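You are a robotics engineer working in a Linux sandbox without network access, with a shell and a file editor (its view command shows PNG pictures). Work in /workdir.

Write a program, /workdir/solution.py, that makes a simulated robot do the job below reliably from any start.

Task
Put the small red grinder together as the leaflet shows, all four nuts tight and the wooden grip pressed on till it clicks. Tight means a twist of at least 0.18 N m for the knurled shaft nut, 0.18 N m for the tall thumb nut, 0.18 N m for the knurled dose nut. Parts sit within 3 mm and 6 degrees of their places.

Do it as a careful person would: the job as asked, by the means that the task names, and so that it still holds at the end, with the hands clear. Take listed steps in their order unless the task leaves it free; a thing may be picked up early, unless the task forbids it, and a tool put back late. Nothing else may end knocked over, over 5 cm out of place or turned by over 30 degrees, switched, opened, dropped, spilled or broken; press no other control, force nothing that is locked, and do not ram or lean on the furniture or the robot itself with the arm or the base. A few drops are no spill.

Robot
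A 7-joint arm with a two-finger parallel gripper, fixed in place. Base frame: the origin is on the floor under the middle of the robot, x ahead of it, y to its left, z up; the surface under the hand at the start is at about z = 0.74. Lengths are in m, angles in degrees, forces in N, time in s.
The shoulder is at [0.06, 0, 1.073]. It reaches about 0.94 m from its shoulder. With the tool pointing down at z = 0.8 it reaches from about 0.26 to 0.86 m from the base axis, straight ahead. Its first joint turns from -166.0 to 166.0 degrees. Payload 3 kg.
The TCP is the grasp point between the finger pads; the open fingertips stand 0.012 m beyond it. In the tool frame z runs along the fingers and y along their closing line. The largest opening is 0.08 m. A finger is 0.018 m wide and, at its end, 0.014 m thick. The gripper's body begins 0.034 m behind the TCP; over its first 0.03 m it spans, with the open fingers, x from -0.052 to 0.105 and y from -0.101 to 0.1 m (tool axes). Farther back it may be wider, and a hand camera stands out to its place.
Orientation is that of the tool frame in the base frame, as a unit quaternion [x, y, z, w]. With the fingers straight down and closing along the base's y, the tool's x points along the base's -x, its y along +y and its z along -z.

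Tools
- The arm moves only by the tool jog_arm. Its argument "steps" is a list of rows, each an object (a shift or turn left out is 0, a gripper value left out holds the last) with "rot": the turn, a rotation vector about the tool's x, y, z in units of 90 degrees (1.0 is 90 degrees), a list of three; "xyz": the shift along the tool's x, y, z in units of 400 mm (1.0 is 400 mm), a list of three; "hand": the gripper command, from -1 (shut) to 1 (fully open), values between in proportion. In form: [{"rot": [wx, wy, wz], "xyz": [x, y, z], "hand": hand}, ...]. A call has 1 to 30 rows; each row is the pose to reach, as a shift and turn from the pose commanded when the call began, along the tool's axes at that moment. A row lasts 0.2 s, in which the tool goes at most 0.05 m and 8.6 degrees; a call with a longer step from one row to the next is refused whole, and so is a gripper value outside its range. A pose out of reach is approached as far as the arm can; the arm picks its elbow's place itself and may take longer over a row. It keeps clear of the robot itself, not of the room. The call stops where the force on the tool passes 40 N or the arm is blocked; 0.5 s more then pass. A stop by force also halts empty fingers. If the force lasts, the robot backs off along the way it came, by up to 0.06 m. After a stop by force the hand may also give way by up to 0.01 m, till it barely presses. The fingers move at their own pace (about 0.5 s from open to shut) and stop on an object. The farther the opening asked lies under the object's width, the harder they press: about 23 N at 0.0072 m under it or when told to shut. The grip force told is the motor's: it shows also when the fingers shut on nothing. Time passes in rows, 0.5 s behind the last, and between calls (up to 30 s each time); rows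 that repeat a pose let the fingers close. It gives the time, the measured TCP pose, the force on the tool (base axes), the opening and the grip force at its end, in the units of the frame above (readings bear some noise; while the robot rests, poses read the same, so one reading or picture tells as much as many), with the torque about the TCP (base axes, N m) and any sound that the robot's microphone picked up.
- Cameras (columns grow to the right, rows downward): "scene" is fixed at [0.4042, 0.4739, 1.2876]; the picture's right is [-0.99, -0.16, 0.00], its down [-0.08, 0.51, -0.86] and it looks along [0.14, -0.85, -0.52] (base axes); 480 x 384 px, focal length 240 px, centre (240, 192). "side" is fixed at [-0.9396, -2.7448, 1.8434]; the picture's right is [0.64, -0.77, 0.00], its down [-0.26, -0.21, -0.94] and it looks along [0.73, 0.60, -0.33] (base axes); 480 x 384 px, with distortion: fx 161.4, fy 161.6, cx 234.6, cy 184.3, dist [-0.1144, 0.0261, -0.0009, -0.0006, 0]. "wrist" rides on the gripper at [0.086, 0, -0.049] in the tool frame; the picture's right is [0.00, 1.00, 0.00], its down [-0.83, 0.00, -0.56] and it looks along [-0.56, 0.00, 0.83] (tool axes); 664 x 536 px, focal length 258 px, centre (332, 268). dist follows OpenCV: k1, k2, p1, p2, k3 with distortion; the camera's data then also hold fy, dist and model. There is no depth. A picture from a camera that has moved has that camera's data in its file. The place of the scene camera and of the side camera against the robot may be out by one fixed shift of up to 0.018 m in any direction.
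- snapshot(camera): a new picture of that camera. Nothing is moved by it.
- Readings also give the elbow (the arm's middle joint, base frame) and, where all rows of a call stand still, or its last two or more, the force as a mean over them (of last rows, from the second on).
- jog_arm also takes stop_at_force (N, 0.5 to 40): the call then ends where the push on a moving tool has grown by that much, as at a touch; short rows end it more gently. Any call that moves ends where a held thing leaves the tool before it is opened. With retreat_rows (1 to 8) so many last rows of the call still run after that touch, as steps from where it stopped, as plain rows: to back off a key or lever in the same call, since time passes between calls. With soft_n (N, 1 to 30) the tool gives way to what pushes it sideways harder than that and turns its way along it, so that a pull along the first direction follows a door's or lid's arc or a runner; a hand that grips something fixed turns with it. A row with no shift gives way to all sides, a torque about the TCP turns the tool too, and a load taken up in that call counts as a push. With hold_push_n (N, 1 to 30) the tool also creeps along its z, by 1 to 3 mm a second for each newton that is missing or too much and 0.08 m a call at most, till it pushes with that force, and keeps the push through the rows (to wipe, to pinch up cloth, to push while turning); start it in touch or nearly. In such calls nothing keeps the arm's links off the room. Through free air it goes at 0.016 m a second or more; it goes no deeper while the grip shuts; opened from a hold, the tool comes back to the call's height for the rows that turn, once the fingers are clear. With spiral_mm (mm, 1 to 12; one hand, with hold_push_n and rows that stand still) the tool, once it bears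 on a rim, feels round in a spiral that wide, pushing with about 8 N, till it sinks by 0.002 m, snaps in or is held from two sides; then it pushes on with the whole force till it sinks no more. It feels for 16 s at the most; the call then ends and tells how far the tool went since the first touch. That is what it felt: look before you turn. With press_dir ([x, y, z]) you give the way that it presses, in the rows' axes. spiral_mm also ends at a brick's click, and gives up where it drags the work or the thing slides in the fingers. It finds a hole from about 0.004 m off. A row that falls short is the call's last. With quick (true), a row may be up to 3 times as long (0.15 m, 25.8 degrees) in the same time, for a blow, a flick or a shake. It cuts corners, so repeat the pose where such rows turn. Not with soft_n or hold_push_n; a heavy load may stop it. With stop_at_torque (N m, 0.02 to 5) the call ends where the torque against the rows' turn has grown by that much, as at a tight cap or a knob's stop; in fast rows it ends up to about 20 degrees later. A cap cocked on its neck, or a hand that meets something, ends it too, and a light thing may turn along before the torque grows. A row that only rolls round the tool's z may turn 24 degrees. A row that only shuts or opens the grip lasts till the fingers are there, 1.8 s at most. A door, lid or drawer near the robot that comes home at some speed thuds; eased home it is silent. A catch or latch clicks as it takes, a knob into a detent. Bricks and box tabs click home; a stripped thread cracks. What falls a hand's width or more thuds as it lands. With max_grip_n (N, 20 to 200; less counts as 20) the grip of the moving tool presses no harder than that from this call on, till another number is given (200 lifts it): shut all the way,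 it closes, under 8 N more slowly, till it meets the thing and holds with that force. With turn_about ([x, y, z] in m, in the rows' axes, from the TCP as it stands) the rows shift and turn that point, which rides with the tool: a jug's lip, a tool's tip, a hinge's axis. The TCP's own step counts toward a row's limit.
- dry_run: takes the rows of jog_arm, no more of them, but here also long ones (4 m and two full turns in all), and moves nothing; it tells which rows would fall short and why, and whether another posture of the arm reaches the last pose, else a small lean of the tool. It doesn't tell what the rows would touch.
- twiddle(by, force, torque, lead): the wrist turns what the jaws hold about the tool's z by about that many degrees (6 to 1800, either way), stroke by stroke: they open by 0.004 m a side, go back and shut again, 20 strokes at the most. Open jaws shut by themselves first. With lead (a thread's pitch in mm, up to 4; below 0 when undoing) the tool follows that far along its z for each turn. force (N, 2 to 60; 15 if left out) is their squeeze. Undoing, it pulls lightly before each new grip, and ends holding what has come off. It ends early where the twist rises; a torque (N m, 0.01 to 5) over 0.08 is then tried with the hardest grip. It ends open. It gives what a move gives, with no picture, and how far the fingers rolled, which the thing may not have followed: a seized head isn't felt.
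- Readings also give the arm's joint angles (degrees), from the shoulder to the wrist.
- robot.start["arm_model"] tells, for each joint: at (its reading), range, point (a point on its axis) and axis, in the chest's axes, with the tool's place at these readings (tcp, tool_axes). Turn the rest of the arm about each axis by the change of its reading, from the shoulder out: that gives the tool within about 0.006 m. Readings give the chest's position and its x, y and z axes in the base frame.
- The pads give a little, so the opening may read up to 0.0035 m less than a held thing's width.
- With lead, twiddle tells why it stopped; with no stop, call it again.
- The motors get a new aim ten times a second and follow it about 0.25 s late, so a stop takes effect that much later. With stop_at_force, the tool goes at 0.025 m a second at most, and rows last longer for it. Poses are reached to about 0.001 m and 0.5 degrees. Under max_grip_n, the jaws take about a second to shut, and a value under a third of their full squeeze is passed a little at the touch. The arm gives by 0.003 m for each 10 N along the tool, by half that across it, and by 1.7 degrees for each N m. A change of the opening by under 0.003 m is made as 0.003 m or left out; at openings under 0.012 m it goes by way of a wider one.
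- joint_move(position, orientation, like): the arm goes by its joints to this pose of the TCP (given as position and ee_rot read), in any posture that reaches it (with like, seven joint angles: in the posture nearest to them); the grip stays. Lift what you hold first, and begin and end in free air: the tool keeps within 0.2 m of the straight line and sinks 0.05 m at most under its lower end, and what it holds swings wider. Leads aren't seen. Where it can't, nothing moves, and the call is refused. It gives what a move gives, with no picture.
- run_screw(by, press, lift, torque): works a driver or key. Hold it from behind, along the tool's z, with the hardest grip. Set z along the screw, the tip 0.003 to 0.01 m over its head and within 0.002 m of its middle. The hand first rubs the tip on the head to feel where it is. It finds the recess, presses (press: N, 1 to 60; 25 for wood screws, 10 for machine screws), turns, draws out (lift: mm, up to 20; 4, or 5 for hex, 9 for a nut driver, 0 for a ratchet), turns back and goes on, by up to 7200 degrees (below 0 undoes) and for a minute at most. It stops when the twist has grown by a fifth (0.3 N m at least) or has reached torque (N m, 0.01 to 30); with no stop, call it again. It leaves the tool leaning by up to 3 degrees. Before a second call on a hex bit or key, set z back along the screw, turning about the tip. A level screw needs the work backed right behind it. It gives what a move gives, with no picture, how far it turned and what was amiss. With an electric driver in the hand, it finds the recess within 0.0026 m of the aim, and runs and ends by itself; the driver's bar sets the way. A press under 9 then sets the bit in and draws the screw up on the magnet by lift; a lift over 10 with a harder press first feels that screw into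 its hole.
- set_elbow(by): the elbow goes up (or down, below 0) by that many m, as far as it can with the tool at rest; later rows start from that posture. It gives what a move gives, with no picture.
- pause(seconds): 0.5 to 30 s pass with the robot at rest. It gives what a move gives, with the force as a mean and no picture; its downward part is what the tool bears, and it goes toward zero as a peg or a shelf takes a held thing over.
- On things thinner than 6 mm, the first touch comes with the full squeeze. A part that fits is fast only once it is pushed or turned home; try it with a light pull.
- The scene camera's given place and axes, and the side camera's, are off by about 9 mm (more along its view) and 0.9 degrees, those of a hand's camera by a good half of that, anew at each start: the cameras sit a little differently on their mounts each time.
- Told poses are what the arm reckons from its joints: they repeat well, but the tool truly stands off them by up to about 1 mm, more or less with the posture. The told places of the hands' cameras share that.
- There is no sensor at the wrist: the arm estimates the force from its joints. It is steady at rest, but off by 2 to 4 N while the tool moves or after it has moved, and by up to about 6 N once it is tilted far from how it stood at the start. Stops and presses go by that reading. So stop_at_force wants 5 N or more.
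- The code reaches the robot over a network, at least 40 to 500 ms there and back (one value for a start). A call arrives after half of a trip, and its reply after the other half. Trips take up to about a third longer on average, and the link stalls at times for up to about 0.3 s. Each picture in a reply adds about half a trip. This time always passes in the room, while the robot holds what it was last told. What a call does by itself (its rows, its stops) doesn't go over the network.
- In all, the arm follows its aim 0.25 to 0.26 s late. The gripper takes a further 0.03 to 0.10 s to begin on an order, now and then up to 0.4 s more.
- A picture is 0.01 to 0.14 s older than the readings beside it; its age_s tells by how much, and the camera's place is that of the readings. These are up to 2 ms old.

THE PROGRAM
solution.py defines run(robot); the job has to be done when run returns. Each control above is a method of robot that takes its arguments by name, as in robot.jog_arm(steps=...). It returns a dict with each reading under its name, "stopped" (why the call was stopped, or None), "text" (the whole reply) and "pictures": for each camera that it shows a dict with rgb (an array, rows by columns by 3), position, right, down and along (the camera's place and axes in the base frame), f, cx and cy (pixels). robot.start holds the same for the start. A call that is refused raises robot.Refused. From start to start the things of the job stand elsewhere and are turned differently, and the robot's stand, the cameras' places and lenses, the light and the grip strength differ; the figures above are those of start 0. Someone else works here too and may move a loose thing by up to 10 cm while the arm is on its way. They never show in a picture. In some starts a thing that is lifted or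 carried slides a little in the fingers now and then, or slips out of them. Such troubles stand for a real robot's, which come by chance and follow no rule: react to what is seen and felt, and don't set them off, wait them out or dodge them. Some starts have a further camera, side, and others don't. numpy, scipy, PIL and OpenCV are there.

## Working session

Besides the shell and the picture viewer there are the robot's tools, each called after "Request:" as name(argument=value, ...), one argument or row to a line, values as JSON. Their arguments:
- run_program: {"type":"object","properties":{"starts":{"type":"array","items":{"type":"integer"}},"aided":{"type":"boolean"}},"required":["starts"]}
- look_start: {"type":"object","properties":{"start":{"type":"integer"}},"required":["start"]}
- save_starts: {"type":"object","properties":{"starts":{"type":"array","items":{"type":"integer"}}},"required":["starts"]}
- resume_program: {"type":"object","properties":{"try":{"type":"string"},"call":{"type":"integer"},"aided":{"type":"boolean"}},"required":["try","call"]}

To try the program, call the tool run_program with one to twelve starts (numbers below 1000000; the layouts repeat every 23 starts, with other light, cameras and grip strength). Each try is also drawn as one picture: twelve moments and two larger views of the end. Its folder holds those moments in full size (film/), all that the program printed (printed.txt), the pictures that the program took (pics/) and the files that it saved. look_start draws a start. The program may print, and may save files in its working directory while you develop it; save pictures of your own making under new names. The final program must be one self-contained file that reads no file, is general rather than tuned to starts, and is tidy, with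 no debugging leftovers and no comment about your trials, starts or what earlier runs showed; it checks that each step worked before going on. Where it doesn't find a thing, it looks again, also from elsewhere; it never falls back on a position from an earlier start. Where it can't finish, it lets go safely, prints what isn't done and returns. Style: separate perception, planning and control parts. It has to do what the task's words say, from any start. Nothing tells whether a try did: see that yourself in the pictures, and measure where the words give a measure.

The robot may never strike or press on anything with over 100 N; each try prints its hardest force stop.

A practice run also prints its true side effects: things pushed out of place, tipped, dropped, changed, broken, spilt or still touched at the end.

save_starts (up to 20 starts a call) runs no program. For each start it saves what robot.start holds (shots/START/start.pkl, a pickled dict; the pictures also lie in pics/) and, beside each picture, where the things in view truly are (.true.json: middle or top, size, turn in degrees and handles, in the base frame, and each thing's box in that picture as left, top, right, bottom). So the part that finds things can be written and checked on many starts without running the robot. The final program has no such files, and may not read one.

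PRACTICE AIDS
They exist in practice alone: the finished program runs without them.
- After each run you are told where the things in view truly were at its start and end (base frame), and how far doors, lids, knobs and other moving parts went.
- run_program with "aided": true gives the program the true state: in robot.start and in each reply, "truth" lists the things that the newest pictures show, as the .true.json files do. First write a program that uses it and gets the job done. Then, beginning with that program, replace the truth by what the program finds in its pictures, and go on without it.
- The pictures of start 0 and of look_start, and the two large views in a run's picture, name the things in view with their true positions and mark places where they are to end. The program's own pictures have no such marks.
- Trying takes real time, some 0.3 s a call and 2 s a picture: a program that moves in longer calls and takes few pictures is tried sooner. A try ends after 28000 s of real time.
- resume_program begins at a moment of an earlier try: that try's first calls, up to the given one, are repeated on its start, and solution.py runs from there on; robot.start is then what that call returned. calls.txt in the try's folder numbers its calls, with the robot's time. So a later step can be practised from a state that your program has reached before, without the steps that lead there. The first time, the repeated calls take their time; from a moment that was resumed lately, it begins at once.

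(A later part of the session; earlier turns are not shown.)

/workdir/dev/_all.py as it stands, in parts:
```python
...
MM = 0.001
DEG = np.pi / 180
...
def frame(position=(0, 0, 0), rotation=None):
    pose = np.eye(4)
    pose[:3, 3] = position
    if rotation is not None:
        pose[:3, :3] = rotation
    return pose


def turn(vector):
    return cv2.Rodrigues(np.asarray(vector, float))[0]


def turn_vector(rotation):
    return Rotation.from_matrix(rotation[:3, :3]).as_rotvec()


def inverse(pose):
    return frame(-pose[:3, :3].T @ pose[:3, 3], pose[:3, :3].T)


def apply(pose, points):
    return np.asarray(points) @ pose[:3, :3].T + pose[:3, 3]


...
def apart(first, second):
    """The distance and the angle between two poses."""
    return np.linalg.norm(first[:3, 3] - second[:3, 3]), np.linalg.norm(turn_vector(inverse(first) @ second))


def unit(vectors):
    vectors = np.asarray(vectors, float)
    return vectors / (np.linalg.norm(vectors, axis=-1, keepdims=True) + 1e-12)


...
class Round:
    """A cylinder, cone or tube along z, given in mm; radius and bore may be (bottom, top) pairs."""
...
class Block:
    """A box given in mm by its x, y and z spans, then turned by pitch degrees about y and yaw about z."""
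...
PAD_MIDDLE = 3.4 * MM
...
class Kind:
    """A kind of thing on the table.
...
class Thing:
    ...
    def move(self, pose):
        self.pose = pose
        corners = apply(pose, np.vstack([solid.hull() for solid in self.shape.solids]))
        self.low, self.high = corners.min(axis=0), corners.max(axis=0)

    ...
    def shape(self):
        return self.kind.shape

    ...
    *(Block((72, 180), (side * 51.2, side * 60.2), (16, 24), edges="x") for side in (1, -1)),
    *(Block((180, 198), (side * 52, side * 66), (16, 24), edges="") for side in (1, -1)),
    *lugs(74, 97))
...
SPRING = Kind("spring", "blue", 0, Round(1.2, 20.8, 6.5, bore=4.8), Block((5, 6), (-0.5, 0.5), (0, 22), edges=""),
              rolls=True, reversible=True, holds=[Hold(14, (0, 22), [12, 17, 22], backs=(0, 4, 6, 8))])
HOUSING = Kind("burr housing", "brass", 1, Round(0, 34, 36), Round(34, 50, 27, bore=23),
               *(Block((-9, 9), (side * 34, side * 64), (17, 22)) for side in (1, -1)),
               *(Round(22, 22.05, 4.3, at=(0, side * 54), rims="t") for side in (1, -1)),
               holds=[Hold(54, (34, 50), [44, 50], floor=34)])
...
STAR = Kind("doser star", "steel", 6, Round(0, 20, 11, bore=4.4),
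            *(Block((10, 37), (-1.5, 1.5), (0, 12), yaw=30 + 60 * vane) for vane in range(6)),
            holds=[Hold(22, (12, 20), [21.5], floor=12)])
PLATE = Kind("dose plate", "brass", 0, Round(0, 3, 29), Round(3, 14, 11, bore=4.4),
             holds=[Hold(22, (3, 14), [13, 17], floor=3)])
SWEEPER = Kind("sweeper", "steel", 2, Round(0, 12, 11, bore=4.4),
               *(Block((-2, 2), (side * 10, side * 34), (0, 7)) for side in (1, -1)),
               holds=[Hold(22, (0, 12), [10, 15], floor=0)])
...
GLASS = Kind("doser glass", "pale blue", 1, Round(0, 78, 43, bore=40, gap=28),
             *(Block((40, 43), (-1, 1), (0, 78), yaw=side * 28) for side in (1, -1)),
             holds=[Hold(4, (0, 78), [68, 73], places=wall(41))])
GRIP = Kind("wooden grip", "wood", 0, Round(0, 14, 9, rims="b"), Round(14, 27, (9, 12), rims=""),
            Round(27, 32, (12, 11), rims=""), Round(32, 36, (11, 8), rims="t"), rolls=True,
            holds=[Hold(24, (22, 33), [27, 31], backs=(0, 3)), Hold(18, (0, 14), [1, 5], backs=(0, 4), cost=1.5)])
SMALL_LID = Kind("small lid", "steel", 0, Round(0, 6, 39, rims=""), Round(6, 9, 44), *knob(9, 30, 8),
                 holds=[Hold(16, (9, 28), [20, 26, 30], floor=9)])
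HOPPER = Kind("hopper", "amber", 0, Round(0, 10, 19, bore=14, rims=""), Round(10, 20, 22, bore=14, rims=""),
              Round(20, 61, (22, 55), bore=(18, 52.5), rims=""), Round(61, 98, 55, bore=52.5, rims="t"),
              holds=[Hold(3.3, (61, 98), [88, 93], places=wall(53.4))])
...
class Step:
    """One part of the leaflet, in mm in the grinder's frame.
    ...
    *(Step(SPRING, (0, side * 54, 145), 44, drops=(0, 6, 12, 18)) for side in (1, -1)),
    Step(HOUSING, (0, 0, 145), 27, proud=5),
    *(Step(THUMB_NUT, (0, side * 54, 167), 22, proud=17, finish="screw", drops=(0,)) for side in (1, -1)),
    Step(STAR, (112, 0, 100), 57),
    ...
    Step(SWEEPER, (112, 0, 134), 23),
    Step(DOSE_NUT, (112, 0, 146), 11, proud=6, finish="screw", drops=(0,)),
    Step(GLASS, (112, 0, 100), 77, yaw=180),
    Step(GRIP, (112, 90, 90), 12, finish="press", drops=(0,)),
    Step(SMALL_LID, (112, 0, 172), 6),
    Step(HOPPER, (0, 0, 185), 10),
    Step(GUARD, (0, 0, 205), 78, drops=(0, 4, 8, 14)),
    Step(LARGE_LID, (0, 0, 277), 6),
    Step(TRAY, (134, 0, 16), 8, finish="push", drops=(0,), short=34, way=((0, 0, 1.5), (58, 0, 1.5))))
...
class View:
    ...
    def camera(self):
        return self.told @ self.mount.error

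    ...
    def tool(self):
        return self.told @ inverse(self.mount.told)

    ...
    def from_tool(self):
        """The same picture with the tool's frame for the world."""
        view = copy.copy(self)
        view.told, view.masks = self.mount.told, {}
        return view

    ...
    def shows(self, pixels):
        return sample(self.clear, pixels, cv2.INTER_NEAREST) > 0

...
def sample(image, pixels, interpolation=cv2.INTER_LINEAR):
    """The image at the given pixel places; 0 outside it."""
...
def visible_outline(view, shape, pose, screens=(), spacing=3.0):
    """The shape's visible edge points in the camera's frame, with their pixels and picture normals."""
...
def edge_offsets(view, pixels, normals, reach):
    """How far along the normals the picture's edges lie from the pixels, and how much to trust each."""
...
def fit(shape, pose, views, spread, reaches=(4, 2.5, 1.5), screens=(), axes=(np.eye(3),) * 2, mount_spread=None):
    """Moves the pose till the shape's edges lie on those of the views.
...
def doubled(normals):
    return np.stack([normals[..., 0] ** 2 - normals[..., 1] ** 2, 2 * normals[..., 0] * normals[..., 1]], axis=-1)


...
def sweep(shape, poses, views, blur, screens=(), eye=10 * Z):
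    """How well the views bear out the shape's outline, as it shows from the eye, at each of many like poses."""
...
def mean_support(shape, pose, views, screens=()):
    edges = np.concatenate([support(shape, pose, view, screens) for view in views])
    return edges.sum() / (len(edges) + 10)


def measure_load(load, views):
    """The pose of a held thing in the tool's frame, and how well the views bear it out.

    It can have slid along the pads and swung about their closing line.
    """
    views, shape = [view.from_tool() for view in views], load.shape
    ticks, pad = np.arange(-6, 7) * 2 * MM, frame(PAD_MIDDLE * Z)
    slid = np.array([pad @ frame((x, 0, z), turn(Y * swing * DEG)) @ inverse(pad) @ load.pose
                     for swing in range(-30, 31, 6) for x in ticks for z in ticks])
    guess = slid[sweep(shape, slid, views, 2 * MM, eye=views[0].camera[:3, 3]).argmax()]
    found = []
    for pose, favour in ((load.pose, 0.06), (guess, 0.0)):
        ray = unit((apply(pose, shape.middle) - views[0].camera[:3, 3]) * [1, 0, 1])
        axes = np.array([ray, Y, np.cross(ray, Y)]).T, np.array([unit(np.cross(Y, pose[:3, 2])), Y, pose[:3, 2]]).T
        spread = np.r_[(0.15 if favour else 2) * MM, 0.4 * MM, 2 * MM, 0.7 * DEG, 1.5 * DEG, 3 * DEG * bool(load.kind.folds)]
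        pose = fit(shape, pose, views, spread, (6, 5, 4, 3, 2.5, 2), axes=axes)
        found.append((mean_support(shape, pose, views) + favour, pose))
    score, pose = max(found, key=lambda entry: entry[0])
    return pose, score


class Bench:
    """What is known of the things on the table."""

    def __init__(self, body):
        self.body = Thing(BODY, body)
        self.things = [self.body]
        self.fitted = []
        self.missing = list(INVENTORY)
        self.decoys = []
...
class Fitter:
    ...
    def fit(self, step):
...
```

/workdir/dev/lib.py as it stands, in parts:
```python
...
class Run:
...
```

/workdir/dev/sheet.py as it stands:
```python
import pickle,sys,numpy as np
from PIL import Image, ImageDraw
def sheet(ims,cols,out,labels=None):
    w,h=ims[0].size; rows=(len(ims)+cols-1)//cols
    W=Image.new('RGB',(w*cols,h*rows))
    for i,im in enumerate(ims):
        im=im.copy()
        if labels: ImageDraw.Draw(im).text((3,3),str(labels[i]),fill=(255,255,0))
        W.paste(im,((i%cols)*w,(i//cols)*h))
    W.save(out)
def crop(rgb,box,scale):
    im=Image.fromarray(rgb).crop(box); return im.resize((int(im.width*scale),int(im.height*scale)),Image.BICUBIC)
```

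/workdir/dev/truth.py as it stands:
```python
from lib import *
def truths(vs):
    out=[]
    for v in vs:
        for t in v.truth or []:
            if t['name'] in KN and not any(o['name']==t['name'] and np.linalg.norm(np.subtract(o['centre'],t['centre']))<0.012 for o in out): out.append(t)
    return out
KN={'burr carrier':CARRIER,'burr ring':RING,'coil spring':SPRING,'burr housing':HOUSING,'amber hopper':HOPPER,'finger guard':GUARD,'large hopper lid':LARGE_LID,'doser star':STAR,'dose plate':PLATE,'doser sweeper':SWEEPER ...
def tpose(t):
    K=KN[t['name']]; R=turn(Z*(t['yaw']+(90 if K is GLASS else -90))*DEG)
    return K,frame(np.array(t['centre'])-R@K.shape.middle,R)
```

View /workdir/v/a.png

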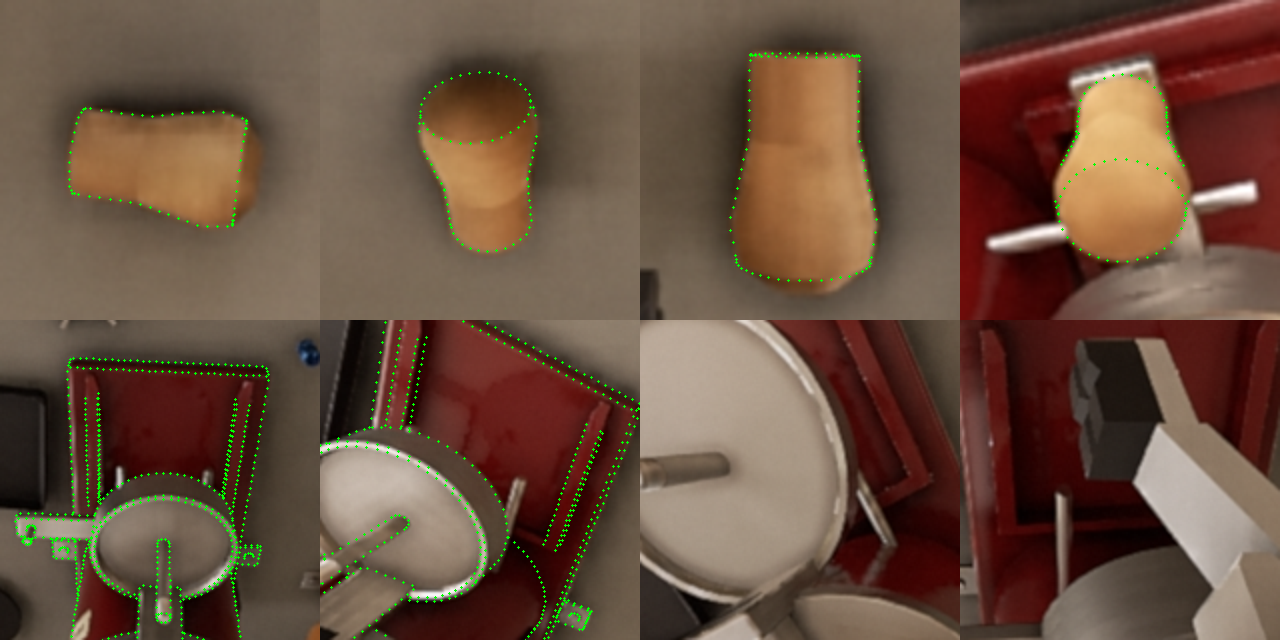

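```bash
cd /workdir && python3 - <<'E'
p='src/b_kit.py'; s=open(p).read()
def rep(a,b):
    global s
    assert a in s,a
    s=s.replace(a,b)
rep('''HOUSING = Kind("burr housing", "brass", 1, Round(0, 34, 36), Round(34, 50, 27, bore=23),
               *(Block((-9, 9), (side * 34, side * 64), (17, 22)) for side in (1, -1)),
               *(Round(22, 22.05, 4.3, at=(0, side * 54), rims="t") for side in (1, -1)),''','''HOUSING = Kind("burr housing", "brass", 1, Round(0, 34, 35.9), Round(34, 50, 27, bore=22.7),
               *(Block((-10, 10), (side * 34, side * 64), (21.5, 25.8)) for side in (1, -1)),
               *(Round(25.8, 25.85, 4.4, at=(0, side * 54), rims="t") for side in (1, -1)),''')
rep('''Round(0, 14, 9, rims="b"), Round(14, 27, (9, 12), rims=""),
            Round(27, 32, (12, 11), rims=""), Round(32, 36, (11, 8), rims="t"), rolls=True,''','''Round(0, 13, 9.1, rims="b"), Round(13, 27.5, (9.1, 12.2), rims=""),
            Round(27.5, 33.7, (12.2, 11), rims="t"), Round(33.7, 36, (11, 4), rims=""), rolls=True,''')
rep('''    *(Block((180, 198)''','''    Block((70, 76), (-60, 60), (16, 24), edges=""),
    *(Block((180, 198)''')
rep("Step(HOUSING, (0, 0, 145), 27, proud=5)","Step(HOUSING, (0, 0, 147), 27)")
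rep("(0, side * 54, 167), 22, proud=17,","(0, side * 54, 173), 16, proud=7,")
rep("(112, 0, 146), 11, proud=6","(112, 0, 146), 11, proud=7")
rep("Step(HOPPER, (0, 0, 185), 10)","Step(HOPPER, (0, 0, 184), 13)")
rep("(0, 0, 277), 6)","(0, 0, 276), 6)")
rep("(112, 90, 90), 12, finish","(112, 90, 90), 12, proud=4, finish")
open(p,'w').write(s)
p='src/d_know.py'; s=open(p).read()
a=s.index('def measure_load'); b=s.index('class Bench')
s=s[:a]+'''class Imprint:
    """A shape's outline as one picture shows it, which is followed more surely than that of the drawing."""

    def __init__(self, shape, pose, view):
        self.middle, self.span = shape.middle, shape.span
        points, pixels, normals = visible_outline(view, shape, pose, spacing=2)
        shifts = edge_offsets(view, pixels, normals, 2.5)[0][:, None] * normals
        shown = (sample(view.grain, pixels + shifts) * doubled(normals)).sum(axis=1) > 0.4
        points[:, :2] += shifts * points[:, 2:] / view.focal
        back = inverse(pose) @ view.camera
        self.edges = apply(back, points[shown]), (normals[shown, ::-1] * [1, -1]) @ back[:3, :2].T

    def outline(self, eye, step):
        return self.edges


class Load(Thing):
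    """A thing in the fingers, with its pose in the tool's frame. It is first seen just as it has been gripped."""

    def __init__(self, kind, pose, view):
        super().__init__(kind, pose)
        view = view.from_tool()
        ray = unit((self.middle - view.camera[:3, 3]) * [1, 0, 1])
        self.move(fit(self.shape, pose, [view], np.r_[0.15 * MM, 0.4 * MM, MM, [0.2 * DEG] * 3], (4, 3, 2.5, 2),
                      axes=(np.array([ray, Y, np.cross(ray, Y)]).T, np.eye(3))))
        self.imprint = Imprint(self.shape, self.pose, view)
        self.opening = view.opening

    def track(self, view):
        """Follows it if it has slid along the pads or swung between them; gives how well it shows."""
        views, pad = [view.from_tool()], frame(PAD_MIDDLE * Z)
        ticks = np.arange(-7, 8) * 1.5 * MM
        slid = np.array([pad @ frame((x, 0, z), turn(Y * swing * DEG)) @ inverse(pad) @ self.pose
                         for swing in range(-30, 31, 3) for x in ticks for z in ticks])
        scores = sweep(self.imprint, slid, views, 1.2 * MM) - np.linalg.norm(slid - self.pose, axis=(1, 2)) / 10
        spread = np.r_[1.5 * MM, 0.3 * MM, 1.5 * MM, 0.5 * DEG, 1.5 * DEG, 0.5 * DEG]
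        best = mean_support(self.imprint, self.pose, views) + 0.1, self.pose
        for guess in (self.pose, slid[scores.argmax()]):
            pose = fit(self.imprint, guess, views, spread, (4, 3, 2.5, 2, 1.5))
            best = max(best, (mean_support(self.imprint, pose, views), pose), key=lambda entry: entry[0])
        self.move(best[1])
        return best[0]


'''+s[b:]
open(p,'w').write(s)
E
cat > dev/t.py <<'E'
from lib import *
import _all
r=Run('010_start11'); V=r.view
# reference picture after lift, second picture at the seat; in-hand pose from the truth
from truth import KN
pairs=[(152,156,SPRING),(183,187,SPRING),(213,217,HOUSING),(318,322,STAR),(348,352,PLATE),(378,382,SWEEPER),(446,449,GLASS),(510,514,SMALL_LID),(540,544,HOPPER)]
for a,b,K in pairs:
    v,w=V(a),V(b); t=min([t for t in v.truth if KN.get(t['name']) is K],key=lambda t:np.linalg.norm(t['centre']-v.tool[:3,3]))
    Rz=turn(Z*(t['yaw']+(90 if K is GLASS else -90))*DEG); T=frame(np.array(t['centre'])-K.shape.middle*Z,Rz)
    L=Load(K,inverse(v.tool)@T,v); P=L.pose
    s0=mean_support(L.imprint,P,[v.from_tool()]); s1=mean_support(L.imprint,P,[w.from_tool()])
    f=fit(L.imprint,P,[w.from_tool()],np.r_[1.5*MM,.3*MM,1.5*MM,.5*DEG,1.5*DEG,.5*DEG],(4,3,2.5,2,1.5))
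    t0=time.time(); s=L.track(w); out=[]
    for d in ((0,0,4,0),(3,0,-2,8),(-4,0,6,-12),(0,0,8,20)):
        L.move(frame(np.array(d[:3])*MM,turn(Y*d[3]*DEG))@P); L.track(w); out.append('%.1f/%.1f'%(apart(L.pose,P)[0]*1000,apart(L.pose,P)[1]/DEG))
    print(K.name,len(L.imprint.edges[0]),'%.2f %.2f %.2f'%(s0,s1,s),((f[:3,3]-P[:3,3])*1000).round(1),(turn_vector(f@inverse(P))/DEG).round(1),out,'%.1fs'%((time.time()-t0)/5))
E
python3 dev/t.py
```

```text
spring 85 0.80 0.70 0.80 [-0.3 -0.   0.1] [-0.  -0.4 -0. ] ['0.9/0.2', '2.1/7.8', '3.2/8.9', '2.0/19.7'] 0.1s
spring 83 0.77 0.60 0.70 [ 0.2  0.  -0.2] [ 0.1  0.1 -0. ] ['1.3/0.2', '1.0/0.8', '1.5/6.8', '1.2/5.0'] 0.1s
burr housing 458 0.89 0.86 0.96 [ 0.2 -0.  -0.1] [ 0.   0.1 -0. ] ['0.2/0.1', '1.0/1.1', '0.2/0.1', '0.2/0.1'] 0.2s
doser star 388 0.81 0.68 0.78 [-0.3  0.1 -0.1] [-0.  -1.   0.1] ['0.3/1.0', '0.3/1.1', '0.3/1.3', '0.3/1.2'] 0.1s
dose plate 192 0.79 0.66 0.76 [ 0.1 -0.   0.1] [-0.2  0.3 -0.1] ['0.1/0.3', '0.1/0.4', '0.1/0.2', '0.1/0.3'] 0.1s
sweeper 180 0.86 0.65 0.75 [ 0.7  0.1 -0.4] [ 0.   0.2 -0.1] ['0.7/0.2', '0.9/0.6', '0.9/0.2', '0.8/0.1'] 0.1s
doser glass 177 0.76 0.69 0.79 [-0.1 -0.2  0.1] [ 0.1 -0.1  0.1] ['0.2/0.2', '0.2/0.2', '0.2/0.2', '0.2/0.2'] 0.1s
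small lid 125 0.76 0.73 0.83 [-0.   0.  -0.2] [ 0.  -0.2  0. ] ['0.2/0.2', '0.2/0.0', '0.2/0.2', '0.2/0.3'] 0.1s
hopper 132 0.73 0.68 0.78 [-0.4 -0.   0.2] [-0.  -0.1  0. ] ['0.4/0.1', '3.4/0.9', '0.6/0.3', '0.5/0.1'] 0.1s
```

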